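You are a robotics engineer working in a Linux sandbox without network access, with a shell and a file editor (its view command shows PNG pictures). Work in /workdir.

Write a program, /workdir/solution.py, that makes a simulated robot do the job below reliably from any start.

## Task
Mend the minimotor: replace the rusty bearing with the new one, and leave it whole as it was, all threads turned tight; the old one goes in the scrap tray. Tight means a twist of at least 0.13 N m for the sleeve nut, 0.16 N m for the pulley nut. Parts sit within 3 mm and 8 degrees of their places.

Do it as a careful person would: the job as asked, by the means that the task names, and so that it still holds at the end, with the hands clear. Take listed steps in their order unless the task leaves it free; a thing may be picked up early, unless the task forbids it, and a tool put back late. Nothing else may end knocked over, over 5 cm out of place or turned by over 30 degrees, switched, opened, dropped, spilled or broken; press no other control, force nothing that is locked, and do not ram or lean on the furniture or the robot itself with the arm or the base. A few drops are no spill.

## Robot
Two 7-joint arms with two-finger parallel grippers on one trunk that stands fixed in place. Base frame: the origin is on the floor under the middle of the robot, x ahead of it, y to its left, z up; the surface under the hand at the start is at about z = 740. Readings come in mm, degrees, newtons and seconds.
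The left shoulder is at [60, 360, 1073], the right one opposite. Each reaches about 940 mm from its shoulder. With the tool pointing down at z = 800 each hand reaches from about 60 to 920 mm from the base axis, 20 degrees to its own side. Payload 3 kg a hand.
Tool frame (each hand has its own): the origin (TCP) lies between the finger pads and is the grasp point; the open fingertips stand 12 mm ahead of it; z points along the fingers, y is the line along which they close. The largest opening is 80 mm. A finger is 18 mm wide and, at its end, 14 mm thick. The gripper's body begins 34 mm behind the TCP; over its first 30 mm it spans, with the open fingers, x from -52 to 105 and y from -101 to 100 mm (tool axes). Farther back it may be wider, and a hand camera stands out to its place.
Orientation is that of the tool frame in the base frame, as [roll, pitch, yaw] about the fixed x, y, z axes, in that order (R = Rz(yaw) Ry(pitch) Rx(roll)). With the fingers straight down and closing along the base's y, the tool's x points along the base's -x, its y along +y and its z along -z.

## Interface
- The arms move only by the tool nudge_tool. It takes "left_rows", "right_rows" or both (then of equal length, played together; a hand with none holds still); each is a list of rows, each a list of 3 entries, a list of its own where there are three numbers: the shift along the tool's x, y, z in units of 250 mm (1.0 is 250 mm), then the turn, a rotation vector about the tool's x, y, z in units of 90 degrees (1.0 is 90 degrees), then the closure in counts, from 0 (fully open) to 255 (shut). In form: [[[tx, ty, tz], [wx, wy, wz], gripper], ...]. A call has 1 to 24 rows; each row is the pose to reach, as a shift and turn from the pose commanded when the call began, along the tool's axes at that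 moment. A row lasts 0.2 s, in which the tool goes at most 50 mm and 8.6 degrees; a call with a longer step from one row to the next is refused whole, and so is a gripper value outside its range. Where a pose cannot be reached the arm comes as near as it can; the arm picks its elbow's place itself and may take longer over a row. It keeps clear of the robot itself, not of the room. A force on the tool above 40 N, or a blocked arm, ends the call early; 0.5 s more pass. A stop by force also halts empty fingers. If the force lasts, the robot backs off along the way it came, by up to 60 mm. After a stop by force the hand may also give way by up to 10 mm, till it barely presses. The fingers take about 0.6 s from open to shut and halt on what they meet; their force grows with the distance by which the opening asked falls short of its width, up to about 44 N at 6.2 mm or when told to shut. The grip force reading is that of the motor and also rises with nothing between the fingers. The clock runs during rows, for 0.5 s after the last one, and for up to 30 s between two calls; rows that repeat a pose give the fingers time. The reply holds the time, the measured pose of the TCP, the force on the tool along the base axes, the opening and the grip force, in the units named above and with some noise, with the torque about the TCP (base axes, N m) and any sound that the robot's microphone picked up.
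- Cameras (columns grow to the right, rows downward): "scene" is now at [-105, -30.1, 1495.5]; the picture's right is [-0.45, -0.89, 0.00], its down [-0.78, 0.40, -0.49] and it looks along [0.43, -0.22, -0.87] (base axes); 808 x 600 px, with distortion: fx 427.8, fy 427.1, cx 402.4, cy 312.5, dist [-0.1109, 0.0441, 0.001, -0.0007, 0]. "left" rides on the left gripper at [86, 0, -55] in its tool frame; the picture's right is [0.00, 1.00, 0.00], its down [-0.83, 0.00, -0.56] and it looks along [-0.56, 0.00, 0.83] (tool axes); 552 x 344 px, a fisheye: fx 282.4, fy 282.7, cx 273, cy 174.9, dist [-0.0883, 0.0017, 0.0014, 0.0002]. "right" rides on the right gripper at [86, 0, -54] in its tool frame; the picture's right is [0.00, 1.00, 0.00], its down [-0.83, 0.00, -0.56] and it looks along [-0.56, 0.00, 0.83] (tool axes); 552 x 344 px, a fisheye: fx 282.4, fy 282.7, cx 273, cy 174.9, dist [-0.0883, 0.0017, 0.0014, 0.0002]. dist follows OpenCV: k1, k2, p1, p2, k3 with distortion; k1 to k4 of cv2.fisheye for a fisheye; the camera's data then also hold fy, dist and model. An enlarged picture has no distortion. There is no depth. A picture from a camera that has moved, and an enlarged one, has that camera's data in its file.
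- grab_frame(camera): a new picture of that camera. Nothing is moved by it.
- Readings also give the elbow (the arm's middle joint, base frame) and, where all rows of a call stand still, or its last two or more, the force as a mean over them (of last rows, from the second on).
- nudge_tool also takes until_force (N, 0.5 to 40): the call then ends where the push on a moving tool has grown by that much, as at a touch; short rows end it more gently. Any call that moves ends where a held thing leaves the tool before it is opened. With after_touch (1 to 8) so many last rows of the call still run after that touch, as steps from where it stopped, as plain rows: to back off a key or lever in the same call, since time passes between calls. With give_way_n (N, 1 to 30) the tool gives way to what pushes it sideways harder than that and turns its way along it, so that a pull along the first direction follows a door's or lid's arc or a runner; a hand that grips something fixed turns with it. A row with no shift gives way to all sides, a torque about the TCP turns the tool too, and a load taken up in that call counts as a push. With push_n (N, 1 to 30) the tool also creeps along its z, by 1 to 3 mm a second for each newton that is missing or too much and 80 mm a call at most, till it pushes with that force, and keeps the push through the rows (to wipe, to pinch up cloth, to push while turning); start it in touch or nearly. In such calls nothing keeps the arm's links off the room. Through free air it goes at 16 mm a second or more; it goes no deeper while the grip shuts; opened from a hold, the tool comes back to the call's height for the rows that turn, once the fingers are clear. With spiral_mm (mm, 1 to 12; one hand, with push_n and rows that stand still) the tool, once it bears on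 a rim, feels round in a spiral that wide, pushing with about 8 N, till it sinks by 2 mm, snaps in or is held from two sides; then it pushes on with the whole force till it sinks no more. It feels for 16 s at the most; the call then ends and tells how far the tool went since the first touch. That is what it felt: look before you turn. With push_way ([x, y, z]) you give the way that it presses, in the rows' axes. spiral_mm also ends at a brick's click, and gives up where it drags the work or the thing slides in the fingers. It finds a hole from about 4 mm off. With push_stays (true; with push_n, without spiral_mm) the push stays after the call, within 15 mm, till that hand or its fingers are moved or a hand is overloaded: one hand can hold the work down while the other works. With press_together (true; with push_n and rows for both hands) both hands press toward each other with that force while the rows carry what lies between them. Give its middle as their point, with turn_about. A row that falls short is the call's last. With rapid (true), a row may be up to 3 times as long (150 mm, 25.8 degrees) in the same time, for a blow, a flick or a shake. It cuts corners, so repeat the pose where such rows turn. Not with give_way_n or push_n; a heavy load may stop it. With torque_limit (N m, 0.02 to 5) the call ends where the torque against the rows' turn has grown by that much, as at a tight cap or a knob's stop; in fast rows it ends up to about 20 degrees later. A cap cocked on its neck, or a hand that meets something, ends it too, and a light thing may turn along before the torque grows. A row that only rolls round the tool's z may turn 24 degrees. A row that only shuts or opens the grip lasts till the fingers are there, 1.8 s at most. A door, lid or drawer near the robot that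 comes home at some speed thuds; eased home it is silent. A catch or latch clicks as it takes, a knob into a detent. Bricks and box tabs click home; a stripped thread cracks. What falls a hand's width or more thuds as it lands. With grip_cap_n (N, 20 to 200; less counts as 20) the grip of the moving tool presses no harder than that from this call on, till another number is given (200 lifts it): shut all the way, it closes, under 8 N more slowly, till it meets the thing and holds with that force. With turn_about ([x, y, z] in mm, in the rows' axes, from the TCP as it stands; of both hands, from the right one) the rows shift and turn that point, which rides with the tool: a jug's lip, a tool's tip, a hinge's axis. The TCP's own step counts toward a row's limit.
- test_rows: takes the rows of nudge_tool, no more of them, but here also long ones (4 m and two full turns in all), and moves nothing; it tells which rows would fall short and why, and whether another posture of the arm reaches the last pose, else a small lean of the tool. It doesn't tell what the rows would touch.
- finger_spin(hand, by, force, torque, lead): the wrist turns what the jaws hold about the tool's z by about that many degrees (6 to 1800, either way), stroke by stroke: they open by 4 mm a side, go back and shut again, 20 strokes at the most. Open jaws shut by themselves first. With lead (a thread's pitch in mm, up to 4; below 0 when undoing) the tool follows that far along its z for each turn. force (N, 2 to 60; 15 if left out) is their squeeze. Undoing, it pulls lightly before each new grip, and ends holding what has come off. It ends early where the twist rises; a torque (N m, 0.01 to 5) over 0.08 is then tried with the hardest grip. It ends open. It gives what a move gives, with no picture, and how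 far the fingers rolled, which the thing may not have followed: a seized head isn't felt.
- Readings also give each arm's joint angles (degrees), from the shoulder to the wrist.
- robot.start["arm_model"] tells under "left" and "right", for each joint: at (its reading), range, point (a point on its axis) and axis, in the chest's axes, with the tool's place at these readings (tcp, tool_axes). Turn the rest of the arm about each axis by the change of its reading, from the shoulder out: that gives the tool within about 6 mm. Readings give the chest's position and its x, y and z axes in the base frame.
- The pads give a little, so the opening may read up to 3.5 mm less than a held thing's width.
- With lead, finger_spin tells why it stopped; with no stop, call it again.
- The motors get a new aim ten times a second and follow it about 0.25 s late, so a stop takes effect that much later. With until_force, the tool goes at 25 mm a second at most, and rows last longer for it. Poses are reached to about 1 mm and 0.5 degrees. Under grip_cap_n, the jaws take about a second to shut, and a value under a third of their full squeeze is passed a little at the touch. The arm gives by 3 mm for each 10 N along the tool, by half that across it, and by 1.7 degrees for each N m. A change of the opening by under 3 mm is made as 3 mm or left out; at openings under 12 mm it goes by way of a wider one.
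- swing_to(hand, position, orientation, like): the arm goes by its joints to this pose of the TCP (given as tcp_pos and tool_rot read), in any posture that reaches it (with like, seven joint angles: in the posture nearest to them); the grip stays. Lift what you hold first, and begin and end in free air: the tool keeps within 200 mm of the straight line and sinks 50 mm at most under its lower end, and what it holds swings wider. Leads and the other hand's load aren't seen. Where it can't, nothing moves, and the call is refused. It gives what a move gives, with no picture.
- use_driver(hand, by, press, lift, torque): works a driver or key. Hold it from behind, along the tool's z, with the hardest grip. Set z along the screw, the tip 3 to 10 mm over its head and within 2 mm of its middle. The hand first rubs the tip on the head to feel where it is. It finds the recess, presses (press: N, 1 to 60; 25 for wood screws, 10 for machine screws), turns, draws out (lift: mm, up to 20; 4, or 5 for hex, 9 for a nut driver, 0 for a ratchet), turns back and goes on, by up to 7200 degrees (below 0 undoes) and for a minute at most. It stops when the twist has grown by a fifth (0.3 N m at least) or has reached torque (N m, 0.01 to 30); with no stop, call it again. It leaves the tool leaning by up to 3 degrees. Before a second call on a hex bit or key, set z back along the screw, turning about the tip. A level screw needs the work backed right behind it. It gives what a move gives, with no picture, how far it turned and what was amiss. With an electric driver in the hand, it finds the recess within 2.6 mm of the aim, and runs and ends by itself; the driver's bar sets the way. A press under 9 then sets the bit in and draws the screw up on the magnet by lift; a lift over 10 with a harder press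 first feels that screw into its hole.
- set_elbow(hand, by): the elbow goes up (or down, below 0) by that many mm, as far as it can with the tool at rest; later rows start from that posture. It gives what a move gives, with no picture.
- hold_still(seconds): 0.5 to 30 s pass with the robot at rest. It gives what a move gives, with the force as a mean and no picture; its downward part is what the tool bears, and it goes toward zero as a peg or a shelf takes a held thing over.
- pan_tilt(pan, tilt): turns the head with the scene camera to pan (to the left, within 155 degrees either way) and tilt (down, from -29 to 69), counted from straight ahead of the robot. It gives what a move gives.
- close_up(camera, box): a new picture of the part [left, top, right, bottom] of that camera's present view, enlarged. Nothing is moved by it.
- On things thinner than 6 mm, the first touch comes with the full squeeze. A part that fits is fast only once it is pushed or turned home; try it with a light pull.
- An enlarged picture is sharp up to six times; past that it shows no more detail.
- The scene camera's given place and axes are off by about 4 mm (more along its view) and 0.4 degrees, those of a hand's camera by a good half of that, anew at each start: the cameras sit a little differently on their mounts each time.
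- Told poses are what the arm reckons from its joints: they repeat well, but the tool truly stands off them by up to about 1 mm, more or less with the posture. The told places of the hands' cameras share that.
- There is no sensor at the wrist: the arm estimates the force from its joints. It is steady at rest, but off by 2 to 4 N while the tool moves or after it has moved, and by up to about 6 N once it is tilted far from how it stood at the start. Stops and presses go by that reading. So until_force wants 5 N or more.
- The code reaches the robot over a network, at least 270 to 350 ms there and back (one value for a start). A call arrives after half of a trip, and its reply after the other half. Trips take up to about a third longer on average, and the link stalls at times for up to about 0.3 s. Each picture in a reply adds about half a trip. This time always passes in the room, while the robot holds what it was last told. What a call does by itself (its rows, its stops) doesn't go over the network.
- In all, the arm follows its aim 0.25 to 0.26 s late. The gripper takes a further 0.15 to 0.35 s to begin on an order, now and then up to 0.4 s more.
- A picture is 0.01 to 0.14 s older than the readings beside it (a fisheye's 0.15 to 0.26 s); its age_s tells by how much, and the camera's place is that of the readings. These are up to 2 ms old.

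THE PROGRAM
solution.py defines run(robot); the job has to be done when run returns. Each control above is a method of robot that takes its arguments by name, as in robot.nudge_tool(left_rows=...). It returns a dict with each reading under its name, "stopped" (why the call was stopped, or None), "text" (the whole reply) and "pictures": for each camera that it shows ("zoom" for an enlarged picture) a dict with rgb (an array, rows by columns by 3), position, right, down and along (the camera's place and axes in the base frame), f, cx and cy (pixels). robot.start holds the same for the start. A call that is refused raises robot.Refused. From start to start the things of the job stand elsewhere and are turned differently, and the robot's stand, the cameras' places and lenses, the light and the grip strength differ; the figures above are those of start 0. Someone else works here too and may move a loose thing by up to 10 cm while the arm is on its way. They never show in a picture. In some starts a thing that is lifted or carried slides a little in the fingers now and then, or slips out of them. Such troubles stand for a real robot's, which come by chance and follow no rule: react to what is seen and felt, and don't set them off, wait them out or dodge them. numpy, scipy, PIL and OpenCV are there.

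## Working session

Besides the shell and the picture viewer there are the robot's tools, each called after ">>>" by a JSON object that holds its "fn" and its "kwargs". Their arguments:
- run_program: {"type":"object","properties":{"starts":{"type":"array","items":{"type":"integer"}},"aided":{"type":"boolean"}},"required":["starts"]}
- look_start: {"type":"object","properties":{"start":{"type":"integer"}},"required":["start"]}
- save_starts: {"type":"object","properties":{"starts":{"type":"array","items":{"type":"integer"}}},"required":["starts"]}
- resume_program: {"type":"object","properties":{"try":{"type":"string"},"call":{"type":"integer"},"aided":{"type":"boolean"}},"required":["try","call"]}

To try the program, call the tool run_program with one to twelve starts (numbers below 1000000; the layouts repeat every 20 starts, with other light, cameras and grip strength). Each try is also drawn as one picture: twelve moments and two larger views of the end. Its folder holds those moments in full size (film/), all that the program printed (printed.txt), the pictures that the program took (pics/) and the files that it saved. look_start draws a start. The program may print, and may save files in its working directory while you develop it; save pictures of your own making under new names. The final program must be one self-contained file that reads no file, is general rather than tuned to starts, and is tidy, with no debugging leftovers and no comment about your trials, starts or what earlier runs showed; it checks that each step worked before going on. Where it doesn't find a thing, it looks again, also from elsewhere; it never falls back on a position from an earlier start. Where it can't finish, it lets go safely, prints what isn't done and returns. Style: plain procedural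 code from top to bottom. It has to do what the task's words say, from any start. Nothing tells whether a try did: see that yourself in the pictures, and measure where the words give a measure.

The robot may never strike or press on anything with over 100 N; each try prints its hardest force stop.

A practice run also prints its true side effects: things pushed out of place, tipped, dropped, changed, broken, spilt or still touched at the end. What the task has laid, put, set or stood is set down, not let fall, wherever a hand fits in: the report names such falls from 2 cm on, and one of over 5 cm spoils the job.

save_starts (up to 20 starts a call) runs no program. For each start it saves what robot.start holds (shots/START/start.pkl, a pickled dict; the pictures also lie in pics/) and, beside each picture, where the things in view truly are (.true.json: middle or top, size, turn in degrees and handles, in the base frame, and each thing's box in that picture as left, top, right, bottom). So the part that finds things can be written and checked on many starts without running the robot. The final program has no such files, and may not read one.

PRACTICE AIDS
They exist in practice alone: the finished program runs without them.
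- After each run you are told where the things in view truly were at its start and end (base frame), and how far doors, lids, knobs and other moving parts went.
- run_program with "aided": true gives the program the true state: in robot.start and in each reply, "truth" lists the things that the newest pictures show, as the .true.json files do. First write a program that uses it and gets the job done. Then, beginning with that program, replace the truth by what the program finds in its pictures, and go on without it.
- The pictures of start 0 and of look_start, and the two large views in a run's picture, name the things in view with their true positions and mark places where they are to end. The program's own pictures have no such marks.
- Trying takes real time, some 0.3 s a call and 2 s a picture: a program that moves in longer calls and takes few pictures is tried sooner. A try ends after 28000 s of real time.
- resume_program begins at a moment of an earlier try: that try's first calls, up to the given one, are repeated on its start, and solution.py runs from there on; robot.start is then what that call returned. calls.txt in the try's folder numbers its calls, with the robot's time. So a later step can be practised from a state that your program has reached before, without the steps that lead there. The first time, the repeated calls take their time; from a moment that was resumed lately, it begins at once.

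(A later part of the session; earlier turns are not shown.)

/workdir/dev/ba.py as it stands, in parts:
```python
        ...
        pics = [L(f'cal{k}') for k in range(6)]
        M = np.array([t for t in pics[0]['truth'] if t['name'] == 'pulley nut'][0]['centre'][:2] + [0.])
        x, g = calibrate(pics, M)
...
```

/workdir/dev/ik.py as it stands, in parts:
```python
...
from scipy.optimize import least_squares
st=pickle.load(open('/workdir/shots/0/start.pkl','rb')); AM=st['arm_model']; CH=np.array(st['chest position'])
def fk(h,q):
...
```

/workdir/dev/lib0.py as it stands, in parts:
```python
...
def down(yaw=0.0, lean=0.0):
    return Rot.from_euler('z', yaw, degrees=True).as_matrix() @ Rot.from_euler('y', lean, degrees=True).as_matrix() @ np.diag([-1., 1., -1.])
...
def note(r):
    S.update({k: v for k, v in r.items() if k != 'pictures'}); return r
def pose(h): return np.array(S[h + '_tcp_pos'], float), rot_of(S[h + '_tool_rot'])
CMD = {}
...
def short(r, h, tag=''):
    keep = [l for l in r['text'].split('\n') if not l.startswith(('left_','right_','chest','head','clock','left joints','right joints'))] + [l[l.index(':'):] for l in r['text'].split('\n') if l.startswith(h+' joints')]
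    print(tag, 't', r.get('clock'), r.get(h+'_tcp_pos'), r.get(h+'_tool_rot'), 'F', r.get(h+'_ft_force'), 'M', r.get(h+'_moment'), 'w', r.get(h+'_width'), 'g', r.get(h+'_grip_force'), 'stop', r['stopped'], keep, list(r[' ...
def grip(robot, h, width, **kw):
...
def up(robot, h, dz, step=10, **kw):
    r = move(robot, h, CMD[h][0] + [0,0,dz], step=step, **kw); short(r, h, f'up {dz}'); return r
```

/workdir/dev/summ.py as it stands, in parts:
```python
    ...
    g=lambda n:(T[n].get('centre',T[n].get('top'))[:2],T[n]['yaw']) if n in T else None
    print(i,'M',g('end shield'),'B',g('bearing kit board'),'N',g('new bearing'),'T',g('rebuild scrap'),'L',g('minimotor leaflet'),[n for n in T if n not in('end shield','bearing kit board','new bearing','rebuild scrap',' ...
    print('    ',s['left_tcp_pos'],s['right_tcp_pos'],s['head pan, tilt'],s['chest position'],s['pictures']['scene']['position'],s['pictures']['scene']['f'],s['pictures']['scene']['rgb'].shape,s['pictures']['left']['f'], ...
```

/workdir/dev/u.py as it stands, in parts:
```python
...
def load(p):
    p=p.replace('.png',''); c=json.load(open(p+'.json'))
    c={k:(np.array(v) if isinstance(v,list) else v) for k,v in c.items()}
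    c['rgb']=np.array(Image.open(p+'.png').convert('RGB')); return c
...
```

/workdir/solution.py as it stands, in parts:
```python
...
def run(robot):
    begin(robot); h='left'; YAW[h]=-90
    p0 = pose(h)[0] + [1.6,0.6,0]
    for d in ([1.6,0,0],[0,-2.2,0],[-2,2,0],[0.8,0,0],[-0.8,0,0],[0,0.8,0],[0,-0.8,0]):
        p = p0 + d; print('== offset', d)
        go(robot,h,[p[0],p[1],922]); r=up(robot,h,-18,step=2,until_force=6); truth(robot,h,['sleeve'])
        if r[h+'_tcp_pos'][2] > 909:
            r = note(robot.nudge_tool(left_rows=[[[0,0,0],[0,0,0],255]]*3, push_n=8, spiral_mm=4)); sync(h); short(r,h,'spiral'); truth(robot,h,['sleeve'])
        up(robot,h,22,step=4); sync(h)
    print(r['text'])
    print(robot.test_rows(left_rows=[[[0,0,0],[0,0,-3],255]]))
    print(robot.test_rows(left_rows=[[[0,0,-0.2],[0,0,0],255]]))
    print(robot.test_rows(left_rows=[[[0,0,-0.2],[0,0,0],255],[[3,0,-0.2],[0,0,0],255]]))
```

```bash
mkdir -p /workdir/dev && cd /workdir && cat > dev/main.py <<'EOF'
"""Mend the minimotor: strip it, swap the rusty bearing for the new one and build it up again.

The left hand takes the motor apart and parks the parts on the board; the right hand changes the
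bearing. Lengths are in mm, angles in degrees. A hand's pose is [x, y, z, yaw, lean], a thing's
pose is [x, y, z, turn, tip] of the middle of its foot.
"""
import cv2
import numpy as np
from scipy.optimize import least_squares
from scipy.spatial.transform import Rotation

# ---------------------------------------------------------------- the kit's dimensions

BOARD_TOP = 757.0                 # the table's height plus the board's thickness
BOARD_SIZE = (270, 660)
BOARD_TO_MOTOR = 10               # the motor's axis lies so far beyond the board's middle
TRAY_SIZE = (100, 120)
TRAY_RIM, TRAY_FLOOR = 22, 4      # heights from here on count from the board's top
SHAFT_TOP, STUD_TOP, STUD_RADIUS = 179, 128, 45
TRAVEL = BOARD_TOP + 230          # at this height whatever is held clears the motor
LEAN = 42                         # keeps the palm off the shaft when gripping low on it

# Profiles as (radius, height), round the section from the bore's foot.
NUT = [(4.4, 0), (7, 0), (7, 2.5), (13.8, 2.5), (13.8, 14.5), (4.4, 14.5)]
PULLEY = [(7, 0), (28, 0), (28, 1.5), (20, 7), (28, 12.5), (28, 14), (13, 14), (13, 24), (7, 24)]
COLLAR = [(6.9, 0), (12, 0), (12, 12), (8, 12), (6.9, 11)]
SLEEVE = [(2.7, 0), (6, 0), (6, 20), (9.8, 20), (9.8, 32), (2.7, 32)]
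SHIELD = [(9.5, 24), (21, 24), (21, 6), (56, 6), (56, 12), (54, 14), (25, 14), (25, 30), (23, 32), (9.5, 32)]
BEARING = [(8.5, 0), (20, 0), (20, 12), (16.5, 12), (11.5, 12), (9.5, 12), (8.5, 11)]
VENTS = [(39.05 * np.cos(a), 39.05 * np.sin(a), 4.3)
         for a in np.radians([-54, -27, 0, 27, 54, 126, 153, 180, 207, 234])]
STUD_HOLES = [(0, STUD_RADIUS, 3.3), (0, -STUD_RADIUS, 3.3)]


def make_parts():
    """The parts in the order in which they come off.

    home: the foot's place on the motor; mouth: the foot's height where it first meets a close fit;
    park: its place on the board, on a peg (radius, height) if there is one; hold: the TCP's
    height over the foot; width: what the jaws read; yaw, lean: how the hand stands to it.
    """
    sleeve = dict(shape=SLEEVE, mouth=STUD_TOP, peg=(2.2, 12), hold=35.5, width=18.7, opening=29,
                  yaw=-30, pitch=0.8, thread=5, stroke=120)
    bearing = dict(shape=BEARING, home=(0, 0, 108), mouth=130, hold=17, width=39, opening=52,
                   yaw=-60, lean=LEAN, hand="right")
    parts = {
        "pulley nut": dict(shape=NUT, home=(0, 0, 167), mouth=SHAFT_TOP, park=(-98, 240), peg=(3.6, 9),
                           hold=14, width=26.7, opening=37, yaw=30, pitch=1.25, thread=8, stroke=240),
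        "pulley": dict(shape=PULLEY, home=(0, 0, 142), mouth=167, park=(-20, 280), hold=28, width=25,
                       opening=37, yaw=0, marked=True),
        "collar": dict(shape=COLLAR, home=(0, 0, 130), mouth=167, park=(60, 280), peg=(5.6, 9),
                       hold=17.5, width=23, opening=34, yaw=-90),
        "left sleeve nut": dict(sleeve, home=(0, STUD_RADIUS, 112), park=(-92, 182)),
        "right sleeve nut": dict(sleeve, home=(0, -STUD_RADIUS, 112), park=(-92, 130)),
        "end shield": dict(shape=SHIELD, holes=VENTS + STUD_HOLES, home=(0, 0, 98), mouth=152,
                           park=(30, 165), hold=31.5, width=49.6, opening=62, yaw=60, lean=LEAN),
        "rusty bearing": dict(bearing),
        "new bearing": dict(bearing, blue=True),
    }
    return {name: {"name": name, "hand": "left", "lean": 0, "at": None, **part} for name, part in parts.items()}


class Trouble(Exception):
    """A step didn't work."""


class Dropped(Trouble):
    """What was held has left the fingers."""


# ---------------------------------------------------------------- geometry

def about(axis, angle):
    return Rotation.from_rotvec(np.multiply(axis, angle), degrees=True).as_matrix()


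def turned(angle):
    return about([0, 0, 1], angle)


def tool_axes(pose):
    """Fingers down; at yaw 0 the camera is on the robot's side, and a lean brings it on top."""
    return turned(pose[3]) @ about([0, 1, 0], pose[4]) @ np.diag([-1.0, 1.0, -1.0])


def wrapped(angle, period=360):
    return (angle + period / 2) % period - period / 2


def raised(pose, by):
    return pose + np.array([0, 0, by, 0, 0])


def at_height(pose, z):
    return raised(pose, z - pose[2])


def spot(frame, x, y, z=0.0):
    """The pose of a place given in the axes of the motor, the board or the tray."""
    return np.r_[frame[:3] + turned(frame[3]) @ [x, y, z], frame[3], 0]


def grid(reach, step, first=(1, 0, 0), second=(0, 1, 0)):
    line = np.arange(-reach, reach + step / 2, step)
    return line[:, None, None] * np.array(first) + line[None, :, None] * np.array(second)


# ---------------------------------------------------------------- moving a hand

def make_hand(robot, name, side):
    hand = dict(name=name, side=side, opening=80, holds=None, lens=np.zeros(6),
                shoulder=np.array(robot.start["arm_model"][name]["point"][0]))
    take_readings(hand, robot.start)
    hand["aim"] = hand["tcp"], hand["axes"]
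    camera = as_picture(robot.start["pictures"][name])
    hand["mount"] = dict(camera, position=(camera["position"] - hand["tcp"]) @ hand["axes"],
                         axes=hand["axes"].T @ camera["axes"])
    return hand


def take_readings(hand, reply):
    name = hand["name"]
    hand.update(tcp=np.array(reply[name + "_tcp_pos"], float), width=reply[name + "_width"],
                axes=Rotation.from_euler("xyz", reply[name + "_tool_rot"], degrees=True).as_matrix(),
                squeeze=reply[name + "_grip_force"], wrist=reply[name + "_joint angles"][6])


def azimuth(hand, place):
    x, y = place[:2] - hand["shoulder"][:2]
    return np.degrees(np.arctan2(y, x))


def pose_of(hand):
    """The commanded pose; the wrist's angle tells which way round the yaw is wound."""
    tcp, axes = hand["aim"]
    wound = azimuth(hand, tcp) + hand["side"] * hand["wrist"]
    yaw = wound + wrapped(np.degrees(np.arctan2(-axes[0, 1], axes[1, 1])) - wound)
    return np.r_[tcp, yaw, np.degrees(np.arctan2(axes[2, 0], -axes[2, 2]))]


def in_units(hand, rows):
    """Rows of (shift, turn, opening) in mm and degrees as the robot takes them."""
    return {hand["name"] + "_rows": [
        [[float(s) / 250 for s in shift], [float(t) / 90 for t in turn], int(round(255 * (1 - opening / 80)))]
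        for shift, turn, opening in rows]}


def play(robot, hand, rows, **options):
    """Run rows and keep track of the commanded pose, from which the next rows will count."""
    reply = robot.nudge_tool(**in_units(hand, rows), **options)
    take_readings(hand, reply)
    shift, turn, hand["opening"] = rows[-1]
    tcp, axes = hand["aim"]
    tcp, axes = tcp + axes @ shift, axes @ about(turn, 1)
    off = np.r_[hand["tcp"] - tcp, Rotation.from_matrix(hand["axes"] @ axes.T).as_rotvec(degrees=True)]
    if "spiral_mm" not in options:
        off = np.where(np.abs(off) > 1, off, 0.5 * off)
    hand["aim"] = tcp + off[:3], about(off[3:], 1) @ axes
    if hand["holds"] and not grips(hand, hand["holds"]):
        part, hand["holds"] = hand["holds"], None
        raise Dropped(f"the {part['name']} slipped out")
    return reply


def grips(hand, part):
    return hand["squeeze"] > 10 and abs(hand["width"] - part["width"]) < 2.5


def still(hand, count):
    return [(np.zeros(3), np.zeros(3), hand["opening"])] * count


def line_to(start, goal, step, turn_step=8):
    count = max(np.linalg.norm(goal[:3] - start[:3]) / step, np.linalg.norm(goal[3:] - start[3:]) / turn_step)
    return list(np.linspace(start, goal, int(count) + 2)[1:])


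def rows_for(hand, poses):
    tcp, axes = hand["aim"]
    return [((pose[:3] - tcp) @ axes, Rotation.from_matrix(axes.T @ tool_axes(pose)).as_rotvec(degrees=True),
             hand["opening"]) for pose in poses]


def slide(robot, hand, goal, step, **options):
    """Go straight towards a pose; tells whether that ended early, as at a touch."""
    while True:
        poses = line_to(pose_of(hand), goal, step)
        if play(robot, hand, rows_for(hand, (poses + [goal])[:20]), **options)["stopped"]:
            return True
        if len(poses) <= 20:
            return False


def move(robot, hand, goal, step=35):
    """Go straight to a pose through free air."""
    for _ in range(3):
        if slide(robot, hand, goal, step):
            raise Trouble(f"the {hand['name']} hand was stopped on its way")
        if np.linalg.norm(hand["tcp"] - goal[:3]) < 3:
            return
    raise Trouble(f"the {hand['name']} hand doesn't reach {np.round(goal[:3])}")


def route(hand, goal):
    """Up, across and down."""
    start = pose_of(hand)
    if np.linalg.norm(goal[:2] - start[:2]) < 10 and np.abs(goal[3:] - start[3:]).max() < 10:
        return [goal]
    rise = [at_height(start, TRAVEL)] if start[2] < TRAVEL - 3 else []
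    return rise + ([at_height(goal, TRAVEL), goal] if goal[2] < TRAVEL else [goal])


def travel(robot, hand, goal):
    for pose in route(hand, goal):
        move(robot, hand, pose)


def reaches(robot, hand, goal):
    poses = [pose_of(hand)]
    for corner in route(hand, goal):
        poses += line_to(poses[-1], corner, 1000, 45)
    return "fall short" not in robot.test_rows(**in_units(hand, rows_for(hand, poses[1:])))["text"]


def set_jaws(robot, hand, opening):
    if opening:
        hand["holds"] = None
    if opening != hand["opening"]:
        play(robot, hand, [(np.zeros(3), np.zeros(3), opening)])


def stand_by(robot, hand):
    travel(robot, hand, np.array([420, 470 * hand["side"], TRAVEL + 120, 0, 0]))


# ---------------------------------------------------------------- keeping the hand clear

def hand_points(pose, opening):
    """Points that fill the fingers, palm, cable box, camera and wrist."""
    inner = opening / 2
    boxes = [(-20, 20, -101, 101, -60, -34), (-32, 32, -101, 101, -100, -60), (-52, -30, -25, 25, -84, -44),
             (66, 105, -20, 20, -75, -34), (-55, 55, -55, 55, -260, -100)]
    for s in (1, -1):
        boxes += [(-9, 9, s * inner, s * (inner + 15), -8, 12), (-9, 9, s * inner, s * (inner + 26), -34, -8)]
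    points = [np.mgrid[a:b:9j, c:d:15j, e:f:9j].reshape(3, -1).T for a, b, c, d, e, f in boxes]
    return np.concatenate(points) @ tool_axes(pose).T + pose[:3]


def obstacles(job, skipped):
    """What stands on the board, as (pose, half length, half width, corner radius, height)."""
    board, tray = job["board"], job["tray"]
    things = [(board, 0, 0, 57, 146), (board, 0, 0, 28, 182), (board, 58, 58, 0, 30),
              (spot(board, 60, 0), 22, 26, 0, 100)]
    x, y = np.divide(TRAY_SIZE, 2) - 1.5
    for s in (1, -1):
        things += [(spot(tray, s * x, 0), 0, y, 1.5, TRAY_RIM), (spot(tray, 0, s * y), x, 0, 1.5, TRAY_RIM)]
    for part in job["parts"].values():
        if part is not skipped and part["at"] is not None and not on_motor(job, part):
            things.append((part["at"], 0, 0, *np.max(part["shape"], 0)))
    return things


def clearance(job, part, pose):
    """The open hand's least distance from the things on the board and from the leaflet behind it."""
    points = hand_points(pose, part["opening"])
    height = points[:, 2] - BOARD_TOP
    beyond = ((points - job["board"][:3]) @ turned(job["board"][3]))[:, 0]
    gaps = [np.maximum(155 + height / 2 - beyond, height - 255).min()]
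    for place, length, width, radius, top in obstacles(job, part):
        local = np.abs((points - place[:3]) @ turned(place[3]))[:, :2]
        aside = np.linalg.norm((local - [length, width]).clip(0), axis=1) - radius
        gaps.append(np.maximum(aside, height - top).min())
    return min(gaps)


def clear_pose(robot, job, part, poses):
    """The first of these poses that has room and is in reach, else the one with the most room."""
    hand = job[part["hand"]]
    poses = [p for p in poses if abs((p[3] - azimuth(hand, p)) * hand["side"] + 45) < 150]
    gaps = [clearance(job, part, pose) for pose in poses]
    for i in sorted(range(len(poses)), key=lambda i: -min(gaps[i], 6)):
        if gaps[i] > 0 and reaches(robot, hand, poses[i]):
            return poses[i]
    raise Trouble(f"there is no room for the hand at the {part['name']}")


def yaws_near(yaw):
    return yaw + np.array(sorted(range(-270, 271, 15), key=abs))


# ---------------------------------------------------------------- pictures

def as_picture(data, lens=np.zeros(6)):
    axes = np.stack([data["right"], data["down"], data["along"]], 1)
    return corrected(dict(data, position=np.array(data["position"]), axes=axes), lens)


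def corrected(picture, lens):
    """The picture with its camera shifted and turned along its own axes."""
    return dict(picture, position=picture["position"] + picture["axes"] @ lens[:3],
                axes=picture["axes"] @ about(lens[3:], 1))


def project(picture, points):
    x, y, z = np.moveaxis((points - picture["position"]) @ picture["axes"], -1, 0)
    k = picture.get("dist")
    if picture.get("model") == "fisheye":
        radius = np.hypot(x, y) + 1e-9
        angle = np.arctan2(radius, z)
        scale = angle * np.polyval([k[3], k[2], k[1], k[0], 1], angle ** 2) / radius
    else:
        z = np.maximum(z, 1e-3)
        scale = 1 / z if k is None else np.polyval([k[4], k[1], k[0], 1], (x * x + y * y) / z ** 2) / z
    return np.stack([picture["f"] * x * scale + picture["cx"],
                     picture.get("fy", picture["f"]) * y * scale + picture["cy"]], -1)


def sample(image, pixels):
    pixels = pixels.clip(-9, 9999).astype(np.float32)
    return cv2.remap(image, pixels[..., 0], pixels[..., 1], cv2.INTER_LINEAR)


def look(robot, hand, point, radius):
    """An enlarged picture of a ball round a point, from the hand's camera."""
    mount = hand["mount"]
    camera = corrected(dict(mount, position=hand["tcp"] + hand["axes"] @ mount["position"],
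                            axes=hand["axes"] @ mount["axes"]), hand["lens"])
    size = np.array(mount["rgb"].shape[1::-1])
    half = int(np.clip(camera["f"] * radius / np.linalg.norm(point[:3] - camera["position"]), 50, size[1] / 2))
    u, v = (int(c) for c in np.clip(project(camera, point[:3]), half, size - half))
    reply = robot.close_up(camera=hand["name"], box=[u - half, v - half, u + half, v + half])
    return as_picture(reply["pictures"]["zoom"], hand["lens"])


def look_wide(robot, hand):
    return as_picture(robot.grab_frame(camera=hand["name"])["pictures"][hand["name"]], hand["lens"])


def paint(picture, low, high, least):
    """1 where the hue lies between low and high, -1 where it is another, 0 where all is grey."""
    hue, saturation, value = cv2.split(cv2.cvtColor(cv2.blur(picture["rgb"], (3, 3)), cv2.COLOR_RGB2HSV))
    same = ((2.0 * hue - low) % 360 < high - low) & (saturation > least)
    return (np.where(same, 1, -1) * ((saturation > 55) & (value > 35))).astype(np.float32)


def find_oblong(picture, painted, size, middle, reach, turns):
    """The pose of a level oblong of one colour, and how well it fits (1 at best)."""
    step = max(size) / 80
    places = middle[:3] + grid(reach, step)
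    plan = sample(painted, project(picture, places))
    cells, best = grid(0.75 * max(size), step), (None, 0)
    for turn in turns:
        out = (np.abs(cells @ turned(turn))[..., :2] - np.divide(size, 2)).max(-1) / step
        kernel = (np.clip(-out, -1, 1) * (np.abs(out) < 8)).astype(np.float32)
        score = cv2.filter2D(plan, -1, kernel / np.abs(kernel).sum(), borderType=cv2.BORDER_CONSTANT)
        if score.max() > best[1]:
            best = np.r_[places.reshape(-1, 3)[score.argmax()], turn, 0], score.max()
    return best


# ---------------------------------------------------------------- fitting edge models to pictures

def rim(radius, z, x=0.0, y=0.0):
    """A level circle as edges, each a point and a direction."""
    angle = np.linspace(0, 2 * np.pi, int(np.clip(5 * radius, 16, 64)), endpoint=False)
    c, s, zero = np.cos(angle), np.sin(angle), 0 * angle
    return np.stack([np.stack([x + radius * c, y + radius * s, zero + z], 1), np.stack([-s, c, zero], 1)], 1)


def vent_rims(z):
    return np.concatenate([rim(r, z, x, y) for x, y, r in VENTS])


def pin(radius, height):
    return dict(shape=[(0, 0), (radius, 0), (radius, height - 1), (radius - 1, height), (0, height)])


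def thing_axes(picture, pose):
    """A thing turns about its own axis and tips about the line along which the jaws close."""
    return about(picture["axes"][:, 0], pose[4]) @ turned(pose[3])


def placed(picture, edges, pose):
    return edges @ thing_axes(picture, pose).T + np.stack([pose[:3], np.zeros(3)])


def outline(picture, part, pose):
    """The edges of a turned part that the camera sees, in the part's own axes."""
    shape = np.array(part["shape"], float)
    eye = (picture["position"] - pose[:3]) @ thing_axes(picture, pose)
    edges = [rim(r, z) for r, z in shape if r > 0] + [rim(r, 14, x, y) for x, y, r in part.get("holes", [])]
    distance, bearing = np.hypot(*eye[:2]), np.arctan2(eye[1], eye[0])
    for (r, low), (next_r, high) in zip(shape, shape[1:]):
        if r == next_r and high > low + 2 and distance > r:
            for a in bearing + np.arccos(r / distance) * np.array([-1, 1]):
                edges.append([[[r * np.cos(a), r * np.sin(a), z], [0, 0, 1]] for z in np.arange(low + 0.5, high)])
    edges = np.concatenate(edges)
    solid = np.zeros((400, 640), np.uint8)
    cv2.fillPoly(solid, [np.round(10 * shape + [0, 10]).astype(np.int32)], 1)
    rays = eye - edges[:, 0]
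    rays /= np.linalg.norm(rays, axis=1, keepdims=True)
    sight = edges[:, None, 0] + rays[:, None] * np.arange(0.3, 70, 0.5)[:, None]
    cells = 10 * np.stack([np.hypot(sight[..., 0], sight[..., 1]), sight[..., 2] + 1], -1)
    return edges[~sample(cv2.erode(solid, np.ones((3, 3))), cells).any(1)]


def contrast(picture, pixels, normals, blur):
    """The squared contrast across and along edges that would lie at these pixels."""
    layers = picture.setdefault("layers", {})
    if blur not in layers:
        image = cv2.GaussianBlur(np.log(picture["rgb"].astype(np.float32) + 25), (0, 0), blur) * blur / 8
        gx, gy = cv2.Sobel(image, cv2.CV_32F, 1, 0), cv2.Sobel(image, cv2.CV_32F, 0, 1)
        layers[blur] = np.dstack([(gx * gx).mean(2), (gx * gy).mean(2), (gy * gy).mean(2)])
    xx, xy, yy = np.moveaxis(sample(layers[blur], pixels), -1, 0)
    across = xx * normals[..., 0] ** 2 + 2 * xy * normals[..., 0] * normals[..., 1] + yy * normals[..., 1] ** 2
    return across, xx + yy - across


def pixels_and_normals(picture, points, directions):
    pixels = project(picture, points)
    along = project(picture, points + 0.05 * directions) - pixels
    return pixels, along[..., ::-1] * [1, -1] / (np.linalg.norm(along, axis=-1, keepdims=True) + 1e-12)


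def edge_scores(picture, edges, shifts, blur=2.0):
    """How well the edges lie on the picture's at each shift, from 0 to 1."""
    scores = []
    for chunk in np.array_split(shifts, len(shifts) // 2000 + 1):
        pixels, normals = pixels_and_normals(picture, edges[:, 0] + chunk[:, None], edges[:, 1])
        across, along = contrast(picture, pixels, normals, blur)
        strength = np.sqrt(across + along + 1e-12)
        scores.append(((across - 3 * along).clip(0) / strength / (strength + 0.04)).mean(1))
    return np.concatenate(scores)


def nearest_edges(picture, edges, reach):
    """For each edge, the picture's edge within so many pixels, its normal and a weight."""
    pixels, normals = pixels_and_normals(picture, edges[:, 0], edges[:, 1])
    steps = np.arange(-reach, reach + 0.01, 0.5)
    across, along = contrast(picture, pixels[:, None] + steps[:, None] * normals[:, None], normals[:, None], 1.2)
    strength = np.sqrt((across - 3 * along).clip(0))
    peaks = (strength[:, 1:-1] >= strength[:, :-2]) & (strength[:, 1:-1] > strength[:, 2:])
    k = (peaks * strength[:, 1:-1] * np.exp(-(steps[1:-1] / reach) ** 2)).argmax(1)
    i = np.arange(len(k))
    before, top, after = strength[i, k], strength[i, k + 1], strength[i, k + 2]
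    found = peaks[i, k] & (top > 0.008)
    offsets = steps[k + 1] + found * 0.25 * (before - after) / np.minimum(before - 2 * top + after, -1e-9)
    return pixels + offsets[:, None] * normals, normals, found * top / (top + 0.03)


def adjust(views, values, expected, spread):
    """Robust fit of the values for which views(values) gives (picture, edges) pairs.

    Returns the values and the share of the edges that were met.
    """
    firmness = np.array(spread, float) ** -2
    for reach in (6, 4, 3):
        pixels, normals, weights = map(np.concatenate, zip(*[nearest_edges(p, e, reach) for p, e in views(values)]))
        misses = [((np.concatenate([project(p, e[:, 0]) for p, e in views(values + probe)]) - pixels) * normals).sum(1)
                  for probe in 0.01 * np.eye(len(values) + 1, len(values), -1)]
        miss, slopes = misses[0], (np.array(misses[1:]) - misses[0]).T / 0.01
        change = np.zeros(len(values))
        for scale in (reach / 2, reach / 4, 0.7, 0.5, 0.5):
            trust = weights / (1 + ((miss + slopes @ change) / scale) ** 2) / 4
            change = -np.linalg.solve(slopes.T @ (slopes * trust[:, None]) + np.diag(firmness),
                                      slopes.T @ (trust * miss) + firmness * (values - expected))
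        values = values + change
    return values, np.mean((np.abs(miss + slopes @ change) < 0.8) & (weights > 0))


def match(picture, edges, guess, shifts, spread, turns=(0,), tips=(0,)):
    """Search round a guessed pose and refine the best; returns the pose and the share of edges met."""
    shifts, few, best = shifts.reshape(-1, 3), edges[::len(edges) // 150 + 1], (-1, None)
    for turn in turns:
        for tip in tips:
            pose = guess + [0, 0, 0, turn, tip]
            scores = edge_scores(picture, placed(picture, few, pose), shifts)
            if scores.max() > best[0]:
                best = scores.max(), pose + np.r_[shifts[scores.argmax()], 0, 0]
    return adjust(lambda pose: [(picture, placed(picture, edges, pose))], best[1], best[1], spread)


def mark_angle(picture, pose):
    """Where the pulley's white mark points, counted from the robot's side; None if it isn't seen."""
    angles = np.arange(-180, 180, 0.5)
    a, r = np.radians(angles), np.arange(17, 26)[:, None]
    ring = np.stack([-r * np.cos(a), -r * np.sin(a), 14 + 0 * r * a], -1)
    points = ring @ thing_axes(picture, pose * [1, 1, 1, 0, 1]).T + pose[:3]
    light = sample(picture["rgb"], project(picture, points)).mean(2).min(0)
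    near = [np.roll(light, k) for k in range(-20, 21)]
    stands_out = np.mean(near[14:27], 0) - np.maximum(near[0], near[-1])
    if stands_out.max() < 25:
        return None
    off = wrapped(angles - angles[stands_out.argmax()])
    return angles[stands_out.argmax()] + off[(np.abs(off) < 10) & (stands_out > stands_out.max() / 2)].mean()


# ---------------------------------------------------------------- finding things

LEVEL = (5, 5, 0.3, 0.01, 0.01)     # how far a pose may stray: a round thing at a known height
KEYED = (5, 5, 0.3, 5, 0.01)        # the same with a turn that shows


def survey(robot):
    """The board and the tray, roughly, from the head's camera."""
    for pan, tilt in ((5, 50), (-20, 50), (30, 50), (5, 62), (5, 35)):
        robot.pan_tilt(pan=pan, tilt=tilt)
        picture = as_picture(robot.grab_frame(camera="scene")["pictures"]["scene"])
        board, fit = find_oblong(picture, paint(picture, 24, 56, 55), BOARD_SIZE,
                                 np.array([500, 0, BOARD_TOP]), 800, range(-44, 45, 2))
        if fit > 0.5:
            tray = find_tray(picture, board, 500)
            if tray is not None:
                return spot(board, BOARD_TO_MOTOR, 0), tray
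    raise Trouble("the board with the motor and the tray isn't in sight")


def find_tray(picture, near, reach):
    tray, fit = find_oblong(picture, paint(picture, -16, 14, 110), TRAY_SIZE,
                            at_height(near, BOARD_TOP + 0.7 * TRAY_RIM), reach, range(-90, 90, 5))
    return at_height(tray, BOARD_TOP) if fit > 0.35 else None


def calibrate(robot, hand, rough):
    """Look at the whole motor from all sides: that gives its pose and how the camera sits."""
    edges = np.concatenate([vent_rims(112), rim(13.8, 181.5), rim(9.8, 144, 0, STUD_RADIUS),
                            rim(9.8, 144, 0, -STUD_RADIUS)])
    pictures, seen = [], []
    for aside, height, wrist in ((0, 290, 20), (0, 230, 85), (0, 230, 20), (0, 230, -45), (0, 230, -110),
                                 (0, 230, -175), (70, 240, -100), (-70, 240, -60), (0, 290, -60)):
        yaw = azimuth(hand, rough) + hand["side"] * wrist
        travel(robot, hand, np.r_[rough[:3] + turned(yaw) @ [0, aside, height], yaw, 0])
        picture = look(robot, hand, raised(rough, 140), 80 if seen else 110)
        shifts = np.array([grid(8 if seen else 30, 0.7) + [0, 0, z] for z in (-3, 0, 3)])
        pose, met = match(picture, edges, rough, shifts, (5, 5, 5, 5, 0.01), (0,) if seen else (-3, 0, 3))
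        if met > 0.3:
            pictures.append(picture)
            seen.append(project(picture, placed(picture, edges, pose)[::8, 0]))
            rough = np.r_[pose[:2], BOARD_TOP, pose[3], 0] if len(seen) == 1 else rough
    if len(seen) < 5:
        raise Trouble(f"the {hand['name']} camera doesn't make out the motor")

    def views(values):
        return [(corrected(p, values[:6]), placed(p, edges, values[6:])) for p in pictures]

    def misses(values):
        off = [(project(p, e[::8, 0]) - pixels).ravel() / 3 for (p, e), pixels in zip(views(values), seen)]
        return np.concatenate(off + [(values - expected) / spread])

    expected, spread = np.r_[np.zeros(6), rough], np.array([3, 3, 3, 0.3, 0.3, 0.3, 50, 50, 0.3, 10, 0.01])
    values, met = adjust(views, least_squares(misses, expected).x, expected, spread)
    if met < 0.3:
        raise Trouble(f"the {hand['name']} camera's views of the motor don't agree")
    hand["lens"], hand["motor"] = values[:6], values[6:]


def on_motor(job, part):
    return np.linalg.norm(part["at"][:2] - job["board"][:2]) < 60


def middle_and_size(part, pose):
    radius, height = np.max(part["shape"], 0)
    return raised(pose, height / 2), np.hypot(radius, height / 2) + 10


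def blueness(picture, pose):
    ring = placed(picture, rim(14, 12), pose)[None, :, 0]
    return np.mean(sample(paint(picture, 195, 255, 80), project(picture, ring)) > 0.5)


def sight(robot, hand, part, guess):
    """The pose of a part that stands near a guessed pose, or None."""
    picture = look(robot, hand, *middle_and_size(part, guess))
    keyed = "holes" in part
    pose, met = match(picture, outline(picture, part, guess), guess, grid(6, 0.4), KEYED if keyed else LEVEL,
                      range(-6, 7, 2) if keyed else (0,))
    if met < 0.35 or (part["shape"] is BEARING and (blueness(picture, pose) > 0.5) != ("blue" in part)):
        return None
    if "marked" in part:
        mark = mark_angle(picture, pose)
        pose[3] = guess[3] if mark is None else mark
    return pose


def measure_grip(robot, hand, part):
    """Where the held part truly sits in the fingers, and its pose."""
    for _ in range(2):
        guess = held_pose(hand)
        picture = look(robot, hand, *middle_and_size(part, guess))
        ahead = np.cross(hand["axes"][:, 1], [0, 0, 1])
        pose, met = match(picture, outline(picture, part, guess), guess, grid(8, 0.4, ahead, (0, 0, 1)),
                          (5, 5, 5, 3 if "holes" in part else 0.01, 3), tips=range(-12, 13, 4))
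        if met > 0.3:
            mark = mark_angle(picture, pose) if "marked" in part else None
            note_grip(hand, pose if mark is None else np.r_[pose[:3], mark, pose[4]])
            return
        play(robot, hand, still(hand, 2))
    raise Trouble(f"the {part['name']} isn't to be made out in the fingers")


def note_grip(hand, pose):
    hand["grip"] = np.r_[(pose[:3] - hand["tcp"]) @ hand["axes"], pose[3:] - pose_of(hand)[3:]]


def held_pose(hand):
    return np.r_[hand["tcp"] + hand["axes"] @ hand["grip"][:3], pose_of(hand)[3:] + hand["grip"][3:]]


def pose_for(hand, place, yaw=None):
    """The hand's pose that brings the held part upright to a place; at a given yaw, its turn is free."""
    pose = np.r_[0, 0, 0, place[3:] - hand["grip"][3:]]
    pose[3] = pose_of(hand)[3] + wrapped(pose[3] - pose_of(hand)[3]) if yaw is None else yaw
    pose[:3] = place[:3] - tool_axes(pose) @ hand["grip"][:3]
    return pose


def search(robot, job, part):
    """Look down from several places for a part that isn't where it was thought to be."""
    hand, board = job[part["hand"]], job["board"]
    places = [spot(board, 0, y * hand["side"]) for y in (170, 260, 80, 0)]
    for place in ([] if part["at"] is None else [part["at"]]) + places:
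        travel(robot, hand, np.r_[place[0] + 20, place[1], TRAVEL, 0, 34])
        picture = look_wide(robot, hand)
        guess = np.r_[place[:2], BOARD_TOP, board[3], 0]
        shifts = grid(200, 1.5).reshape(-1, 3)
        edges = outline(picture, dict(part, holes=[]), guess)
        scores = edge_scores(picture, placed(picture, edges[::len(edges) // 80 + 1], guess), shifts, 1.2)
        for _ in range(4):
            best = shifts[scores.argmax()]
            scores[np.linalg.norm(shifts - best, axis=1) < 15] = 0
            found = sight(robot, hand, part, guess + np.r_[best, 0, 0])
            if found is not None:
                return found
    raise Trouble(f"the {part['name']} isn't to be found")


def sight_motor(robot, hand, shield_on):
    """Measure the motor's pose anew, for it has a little play between its blocks."""
    if shield_on:
        edges = vent_rims(112)
    else:
        studs = [rim(r, z, 0, s * STUD_RADIUS) for s in (1, -1) for r, z in ((1.5, STUD_TOP), (2.5, STUD_TOP - 1))]
        edges = np.concatenate(studs + [rim(r, 120) for r in (11.5, 16.5, 20)])
    picture = look(robot, hand, raised(hand["motor"], 115), 65)
    pose, met = match(picture, edges, hand["motor"], grid(3, 0.3), (5, 5, 0.05, 5, 0.01), range(-6, 7))
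    if met > 0.25:
        hand["motor"] = pose
    return met > 0.25


def sight_pin(robot, hand, size, guess, reach):
    picture = look(robot, hand, raised(guess, size[1] / 2), 20)
    pose, met = match(picture, outline(picture, pin(*size), guess), guess, grid(reach, 0.3), LEVEL)
    return at_height(pose, guess[2]) if met > 0.25 else guess


# ---------------------------------------------------------------- taking and putting

def grip_pose(robot, job, part):
    """The hand's pose for gripping a part where it stands."""
    hand, at = job[part["hand"]], part["at"]
    keyed = "holes" in part or "marked" in part
    yaw = part["yaw"] + (at[3] if keyed else hand["motor"][3])
    poses = [np.r_[at[:2], at[2] + part["hold"], y, part["lean"]] for y in yaws_near(yaw)]
    return poses[0] if on_motor(job, part) else clear_pose(robot, job, part, poses)


def go_over(robot, job, part):
    """Bring the open hand over a part, looking for it as need be; returns the pose for gripping it."""
    hand = job[part["hand"]]
    set_jaws(robot, hand, part["opening"])
    for _ in range(4):
        if part["at"] is None:
            part["at"] = search(robot, job, part)
        pose = grip_pose(robot, job, part)
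        travel(robot, hand, raised(pose, 35))
        found = sight(robot, hand, part, part["at"])
        if found is not None:
            shift = found[:2] - part["at"][:2]
            part["at"] = at_height(found, part["at"][2])
            return pose + np.r_[shift, 0, 0, 0]
        part["at"] = search(robot, job, part)
    raise Trouble(f"the {part['name']} isn't where it is seen from afar")


def lower_onto(robot, hand, pose):
    """Bring the open fingers down round a part; tells whether they got there."""
    move(robot, hand, raised(pose, 20), 10)
    slide(robot, hand, pose, 4, until_force=8)
    return hand["tcp"][2] < pose[2] + 1.5


def shut_on(robot, hand, part):
    set_jaws(robot, hand, 0)
    if not grips(hand, part):
        raise Dropped(f"the fingers missed the {part['name']}")
    hand["holds"] = part
    note_grip(hand, np.r_[hand["tcp"][:2], part["at"][2:]])


def take(robot, job, part):
    """Grip a part, unscrewing it if it is on its thread, and lift it clear."""
    hand = job[part["hand"]]
    pose = go_over(robot, job, part)
    if not lower_onto(robot, hand, pose):
        raise Dropped(f"the fingers met something at the {part['name']}")
    if "pitch" in part and on_motor(job, part):
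        unscrew(robot, job, part)
    else:
        shut_on(robot, hand, part)
        if slide(robot, hand, raised(pose_of(hand), 6), 2, until_force=30):
            raise Trouble(f"the {part['name']} is stuck")
    clear = BOARD_TOP + part["mouth"] if on_motor(job, part) else part["at"][2] + 12
    if slide(robot, hand, raised(pose_of(hand), max(2, clear + 2 - held_pose(hand)[2])), 5, until_force=15):
        raise Trouble(f"the {part['name']} jams on its way up")


def seat(robot, hand, place, mouth, yaw):
    """Lower the held part onto its peg, stud or shaft, feeling round where it catches; tells if it is down."""
    move(robot, hand, pose_for(hand, at_height(place, mouth + 4), yaw), 10)
    goal = pose_for(hand, raised(place, -4), yaw)
    slide(robot, hand, goal, 3, until_force=6)
    for _ in range(2):
        if held_pose(hand)[2] > place[2] + 2.2:
            play(robot, hand, still(hand, 3), push_n=8, spiral_mm=3, push_way=(-hand["axes"][2]).tolist())
    return held_pose(hand)[2] <= place[2] + 2.2


def put(robot, job, part, place, mouth, refine, yaw=None):
    """Bring the held part over a place, measure it and the place, and lower it till it sits."""
    hand = job[part["hand"]]
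    for _ in range(4):
        travel(robot, hand, pose_for(hand, at_height(place, mouth + 16), yaw))
        measure_grip(robot, hand, part)
        place = refine(place)
        if seat(robot, hand, place, mouth, yaw):
            part["at"] = np.r_[held_pose(hand)[:2], place[2], held_pose(hand)[3], 0]
            return
        slide(robot, hand, raised(pose_of(hand), mouth + 5 - held_pose(hand)[2]), 5, until_force=15)
    raise Trouble(f"the {part['name']} doesn't go into its place")


def let_go(robot, hand, part):
    set_jaws(robot, hand, part["opening"])
    move(robot, hand, raised(pose_of(hand), 35), 12)


def check_place(robot, job, part):
    """See that a part stands where it was put."""
    found = sight(robot, job[part["hand"]], part, part["at"])
    if found is None or np.linalg.norm(found[:2] - part["at"][:2]) > 2.5:
        raise Dropped(f"the {part['name']} doesn't stand where it was put")
    part["at"] = at_height(found, part["at"][2])


def handle(robot, job, part, deliver):
    """Take a part and deliver it; if it gets away, find it and begin again."""
    hand = job[part["hand"]]
    for _ in range(6):
        try:
            take(robot, job, part)
            deliver(robot, job, part)
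            return
        except Dropped as trouble:
            print(f"{trouble}; trying again")
            set_jaws(robot, hand, part["opening"])
            move(robot, hand, at_height(pose_of(hand), max(TRAVEL, hand["tcp"][2])), 15)
    raise Trouble(f"the {part['name']} got away again and again")


# ---------------------------------------------------------------- threads

def roll(robot, hand, moves, pitch=0.0, step=24, **options):
    """Turn the wrist by (angle, opening) moves; above 0 undoes, and shut jaws follow the pitch."""
    rows, angle, rise, jaws = [], 0.0, 0.0, hand["opening"]
    for by, opening in moves:
        count = int(np.ceil(abs(by) / step))
        for change in [0] * (opening != jaws) + [by / max(count, 1)] * count:
            angle += change
            rise += change * pitch / 360 * (opening == 0)
            rows.append((np.array([0, 0, -rise]), np.array([0, 0, -angle]), opening))
        jaws = opening
    return play(robot, hand, rows, **options)["stopped"]


def strokes(robot, hand, part, count, way):
    """So many strokes, each with a turn back of the open hand; way 1 undoes, -1 does up."""
    stroke = [(way * part["stroke"], 0), (-way * part["stroke"], part["opening"])]
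    in_a_call = 24 // (part["stroke"] // 12 + 2)
    for done in range(0, count, in_a_call):
        if roll(robot, hand, stroke * min(in_a_call, count - done), part["pitch"]):
            raise Trouble(f"the hand was stopped while turning the {part['name']}")


def strokes_for(part, length):
    return int(length / part["pitch"] * 360 / part["stroke"])


def unscrew(robot, job, part):
    """Turn a nut off its thread; ends holding it, a little lifted."""
    hand = job[part["hand"]]
    top = hand["motor"][2] + part["home"][2] + part["thread"]
    count = strokes_for(part, max(0, top - part["at"][2])) + 1
    if part["at"][2] < top - 0.5:
        roll(robot, hand, [(-part["stroke"], part["opening"])])
        strokes(robot, hand, part, count, 1)
        roll(robot, hand, [(part["stroke"], part["opening"])])
    part["at"] = at_height(part["at"], top)
    for _ in range(8):
        pose = np.r_[part["at"][:2], top + part["hold"], pose_of(hand)[3], 0]
        move(robot, hand, pose, 3)
        shut_on(robot, hand, part)
        if not slide(robot, hand, raised(pose, 7), 1.5, until_force=6):
            return
        set_jaws(robot, hand, part["opening"])
        move(robot, hand, pose, 3)
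        roll(robot, hand, [(-part["stroke"], part["opening"])])
        strokes(robot, hand, part, 360 // part["stroke"] + 1, 1)
        roll(robot, hand, [(part["stroke"], part["opening"])])
    raise Trouble(f"the {part['name']} doesn't come off its thread")


def screw_on(robot, job, part):
    """Run a nut that is held on its thread's start down, and turn it till the twist has risen."""
    hand = job[part["hand"]]
    hand["holds"] = None
    start, foot = pose_of(hand), hand["motor"][2] + part["home"][2]
    strokes(robot, hand, part, 1, -1)
    move(robot, hand, np.r_[part["at"][:2], part["at"][2] + part["hold"] - 0.5, start[3], 0], 3)
    strokes(robot, hand, part, strokes_for(part, part["thread"]) - 2, -1)
    part["at"] = at_height(part["at"], foot)
    pose = np.r_[part["at"][:2], foot + part["hold"], start[3], 0]
    for _ in range(8):
        move(robot, hand, pose, 3)
        set_jaws(robot, hand, 0)
        tight = roll(robot, hand, [(25 - part["stroke"], 0)], part["pitch"], 10, torque_limit=0.2)
        if tight:
            roll(robot, hand, [(-25, 0)], 0, 5)
        roll(robot, hand, [(start[3] - pose_of(hand)[3], part["opening"])])
        if tight:
            return
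    raise Trouble(f"the {part['name']} doesn't get tight")


# ---------------------------------------------------------------- where parts go

def park(robot, job, part):
    """Stand a part at its place on the board."""
    hand, place = job[part["hand"]], spot(job["board"], *part["park"])
    peg = part.get("peg")
    put(robot, job, part, place, place[2] + (peg[1] if peg else 0),
        lambda guess: sight_pin(robot, hand, peg, guess, 4) if peg else guess, pose_of(hand)[3])
    let_go(robot, hand, part)
    check_place(robot, job, part)


def scrap(robot, job, part):
    """Set the rusty bearing down in the tray, the hand standing so that it misses the rim."""
    hand = job[part["hand"]]
    for _ in range(5):
        tray = job["tray"]
        places = [(spot(tray, 0, 0, TRAY_FLOOR) + np.r_[turned(yaw) @ [out, 0, 0], 0, 0], yaw)
                  for out in (0, 12) for yaw in yaws_near(part["yaw"])]
        pose = clear_pose(robot, job, part, [pose_for(hand, place, yaw) for place, yaw in places])
        travel(robot, hand, raised(pose, 60))
        seen = find_tray(look_wide(robot, hand), tray, 220)
        job["tray"] = survey(robot)[1] if seen is None else seen
        if seen is not None and np.linalg.norm(seen[:2] - tray[:2]) < 4 and abs(wrapped(seen[3] - tray[3], 180)) < 11:
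            break
    else:
        raise Trouble("the tray isn't to be made out")
    place = np.r_[held_pose(hand)[:2], tray[2] + TRAY_FLOOR, 0, 0]
    put(robot, job, part, place, place[2], lambda guess: guess, pose[3])
    let_go(robot, hand, part)
    check_place(robot, job, part)


def press_home(robot, hand):
    """Push the bearing along the shaft till it snaps in; the arm gives by 0.3 mm for each newton."""
    start, height = pose_of(hand), hand["tcp"][2]
    for depth in (9, 10.5, 12):
        way = [raised(start, -d) for d in np.r_[np.linspace(0, depth, 9), [depth] * 4, np.linspace(depth, 0.5, 5)]]
        reply = play(robot, hand, rows_for(hand, way))
        if "snap" in reply["text"] or "click" in reply["text"]:
            return
    raise Trouble("the new bearing doesn't snap home")


def fit(robot, job, part):
    """Put a part back in its place on the motor, and make it fast if it is a nut or the bearing."""
    hand, (x, y, z) = job[part["hand"]], part["home"]
    z += part.get("thread", 0)
    on_stud, shield_on = y != 0, z > 110

    def refine(guess):
        if shield_on:
            sight_motor(robot, hand, True)
        place = spot(hand["motor"], x, y, z)
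        if on_stud:
            return at_height(sight_pin(robot, hand, (2.5, 16), spot(hand["motor"], x, y, 112), 1.5), place[2])
        return place

    keyed = "holes" in part or "marked" in part
    yaw = None if keyed else part["yaw"] + hand["motor"][3]
    place = spot(hand["motor"], x, y, z)
    travel(robot, hand, pose_for(hand, at_height(place, place[2] - z + (STUD_TOP if on_stud else SHAFT_TOP) + 16), yaw))
    measure_grip(robot, hand, part)
    put(robot, job, part, refine(place), hand["motor"][2] + part["mouth"], lambda guess: guess, yaw)
    if "pitch" in part:
        screw_on(robot, job, part)
    if "blue" in part:
        press_home(robot, hand)
    let_go(robot, hand, part)
    check_place(robot, job, part)


# ---------------------------------------------------------------- the job

def get_ready(robot, job):
    for name in ("right", "left"):
        stand_by(robot, job[name])
    rough, job["tray"] = survey(robot)
    calibrate(robot, job["right"], rough)
    stand_by(robot, job["right"])
    calibrate(robot, job["left"], at_height(job["right"]["motor"], BOARD_TOP))
    job["board"] = job["left"]["motor"].copy()
    for part in job["parts"].values():
        part["at"] = None if "blue" in part else spot(job[part["hand"]]["motor"], *part["home"])


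def look_inside(robot, job, name):
    """Change hands and measure the open motor from above."""
    hand = job[name]
    stand_by(robot, job["left" if name == "right" else "right"])
    travel(robot, hand, np.r_[hand["motor"][:2], TRAVEL - 20, 60 * hand["side"], LEAN])
    if not sight_motor(robot, hand, False):
        raise Trouble("the bearing and the studs aren't to be made out")


def plan(robot, job):
    """The job as (what, how) steps."""
    parts = job["parts"]
    outer = [part for part in parts.values() if "park" in part]
    steps = [("find the motor", lambda: get_ready(robot, job))]
    steps += [(f"take off the {p['name']}", lambda p=p: handle(robot, job, p, park)) for p in outer]
    steps += [("look at the rusty bearing", lambda: look_inside(robot, job, "right")),
              ("scrap the rusty bearing", lambda: handle(robot, job, parts["rusty bearing"], scrap)),
              ("press on the new bearing", lambda: handle(robot, job, parts["new bearing"], fit)),
              ("look at the new bearing", lambda: look_inside(robot, job, "left"))]
    steps += [(f"put back the {p['name']}", lambda p=p: handle(robot, job, p, fit)) for p in reversed(outer)]
    return steps


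def withdraw(robot, job):
    """Lower whatever is still held till it rests, let go, and take the hands away."""
    for hand in (job["left"], job["right"]):
        try:
            if hand["holds"]:
                part, hand["holds"] = hand["holds"], None
                slide(robot, hand, raised(pose_of(hand), BOARD_TOP - held_pose(hand)[2]), 4, until_force=6)
                set_jaws(robot, hand, part["opening"])
            elif hand["opening"] == 0:
                set_jaws(robot, hand, min(80, hand["width"] + 10))
            stand_by(robot, hand)
        except (Trouble, robot.Refused) as trouble:
            print(f"The {hand['name']} hand stays where it is: {trouble}")


def run(robot):
    job = dict(parts=make_parts(), left=make_hand(robot, "left", 1), right=make_hand(robot, "right", -1))
    steps = plan(robot, job)
    for done, (what, step) in enumerate(steps):
        try:
            step()
        except (Trouble, robot.Refused) as trouble:
            print(f"Stopped: {trouble}. Not done: {', '.join(what for what, _ in steps[done:])}.")
            break
    else:
        print("The minimotor has its new bearing and is whole again.")
    withdraw(robot, job)
EOF
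cat > /tmp/t.py <<'EOF'
import sys,pickle,json,time; sys.path.insert(0,'/workdir/dev')
from main import *
np.set_printoptions(precision=1, suppress=True, linewidth=200)
for i in range(20):
    s=pickle.load(open(f'shots/{i}/start.pkl','rb')); T={}
    for c in ['scene','left','right']:
        for x in json.load(open(f'shots/{i}/pics/000_{c}.true.json'))['things']: T.setdefault(x['name'],x)
    p=as_picture(s['pictures']['scene']); t=time.time()
    b,f=find_oblong(p,paint(p,24,56,55),BOARD_SIZE,np.array([500,0,BOARD_TOP]),800,range(-44,45,2))
    tr,g=find_oblong(p,paint(p,-16,14,110),TRAY_SIZE,at_height(b,BOARD_TOP+15),500,range(-90,90,5))
    print(i,spot(b,10,0)[:2]-T['end shield']['centre'][:2],b[3],round(f,2),'|',tr[:2]-T['rebuild scrap']['top'][:2],wrapped(tr[3]-T['rebuild scrap']['yaw']-90,180),round(g,2),round(time.time()-t,1))
EOF
python3 /tmp/t.py
```

```text
0 [ -2.5 -11.2] 0.0 0.65 | [ 4.  -7.2] -90.0 0.87 1.1
1 [-3. 13.] 0.0 0.79 | [-1.5  8. ] -90.0 0.84 1.1
2 [-11.2  -3. ] 0.0 0.66 | [-2.2 -3. ] 88.0 0.86 1.1
3 [-10.8   4.2] 0.0 0.8 | [-8.2  5.2] -89.0 0.88 1.1
4 [  5.8 -21.5] 0.0 0.5 | [  1.8 -13. ] -90.0 0.89 1.1
5 [-11.8   4.2] 0.0 0.46 | [-6.2 -0.8] 89.0 0.82 1.1
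6 [ 4.8 -4.5] 0.0 0.42 | [10.8 -5.5] 88.0 0.79 1.1
7 [-19.  -12.8] 0.0 0.81 | [-12.5  -7.2] -90.0 0.91 1.1
8 [-10.8  -3. ] 0.0 0.39 | [-7.8  4.5] 89.0 0.83 1.1
9 [-11.2  -5. ] 0.0 0.7 | [-4.8  0.5] -90.0 0.89 1.1
10 [-10.8  -5. ] 0.0 0.76 | [-5.8  0.5] -90.0 0.88 1.1
11 [-2.5 -4. ] 0.0 0.73 | [0.5 1.5] 89.0 0.91 1.1
12 [5.8 4.8] 0.0 0.77 | [9.2 2.8] -90.0 0.88 1.1
13 [ 5.8 -5. ] 0.0 0.65 | [ 6.2 -4. ] -90.0 0.87 1.1
14 [-2.5  4.2] 0.0 0.78 | [-1.5  7.8] -89.0 0.92 1.1
15 [-10.8   4.8] 0.0 0.79 | [-11.8   2.8] -90.0 0.9 1.1
16 [-2.5 12.5] 0.0 0.7 | [-2.  13.5] -90.0 0.89 1.1
17 [-2.5 -4. ] 0.0 0.8 | [2.5 1.5] -90.0 0.9 1.1
18 [-3. -3.] 0.0 0.37 | [2.  5.5] -90.0 0.88 1.1
19 [ -2.5 -11.2] 0.0 0.52 | [ 3.5 -7.8] 89.0 0.8 1.1
```

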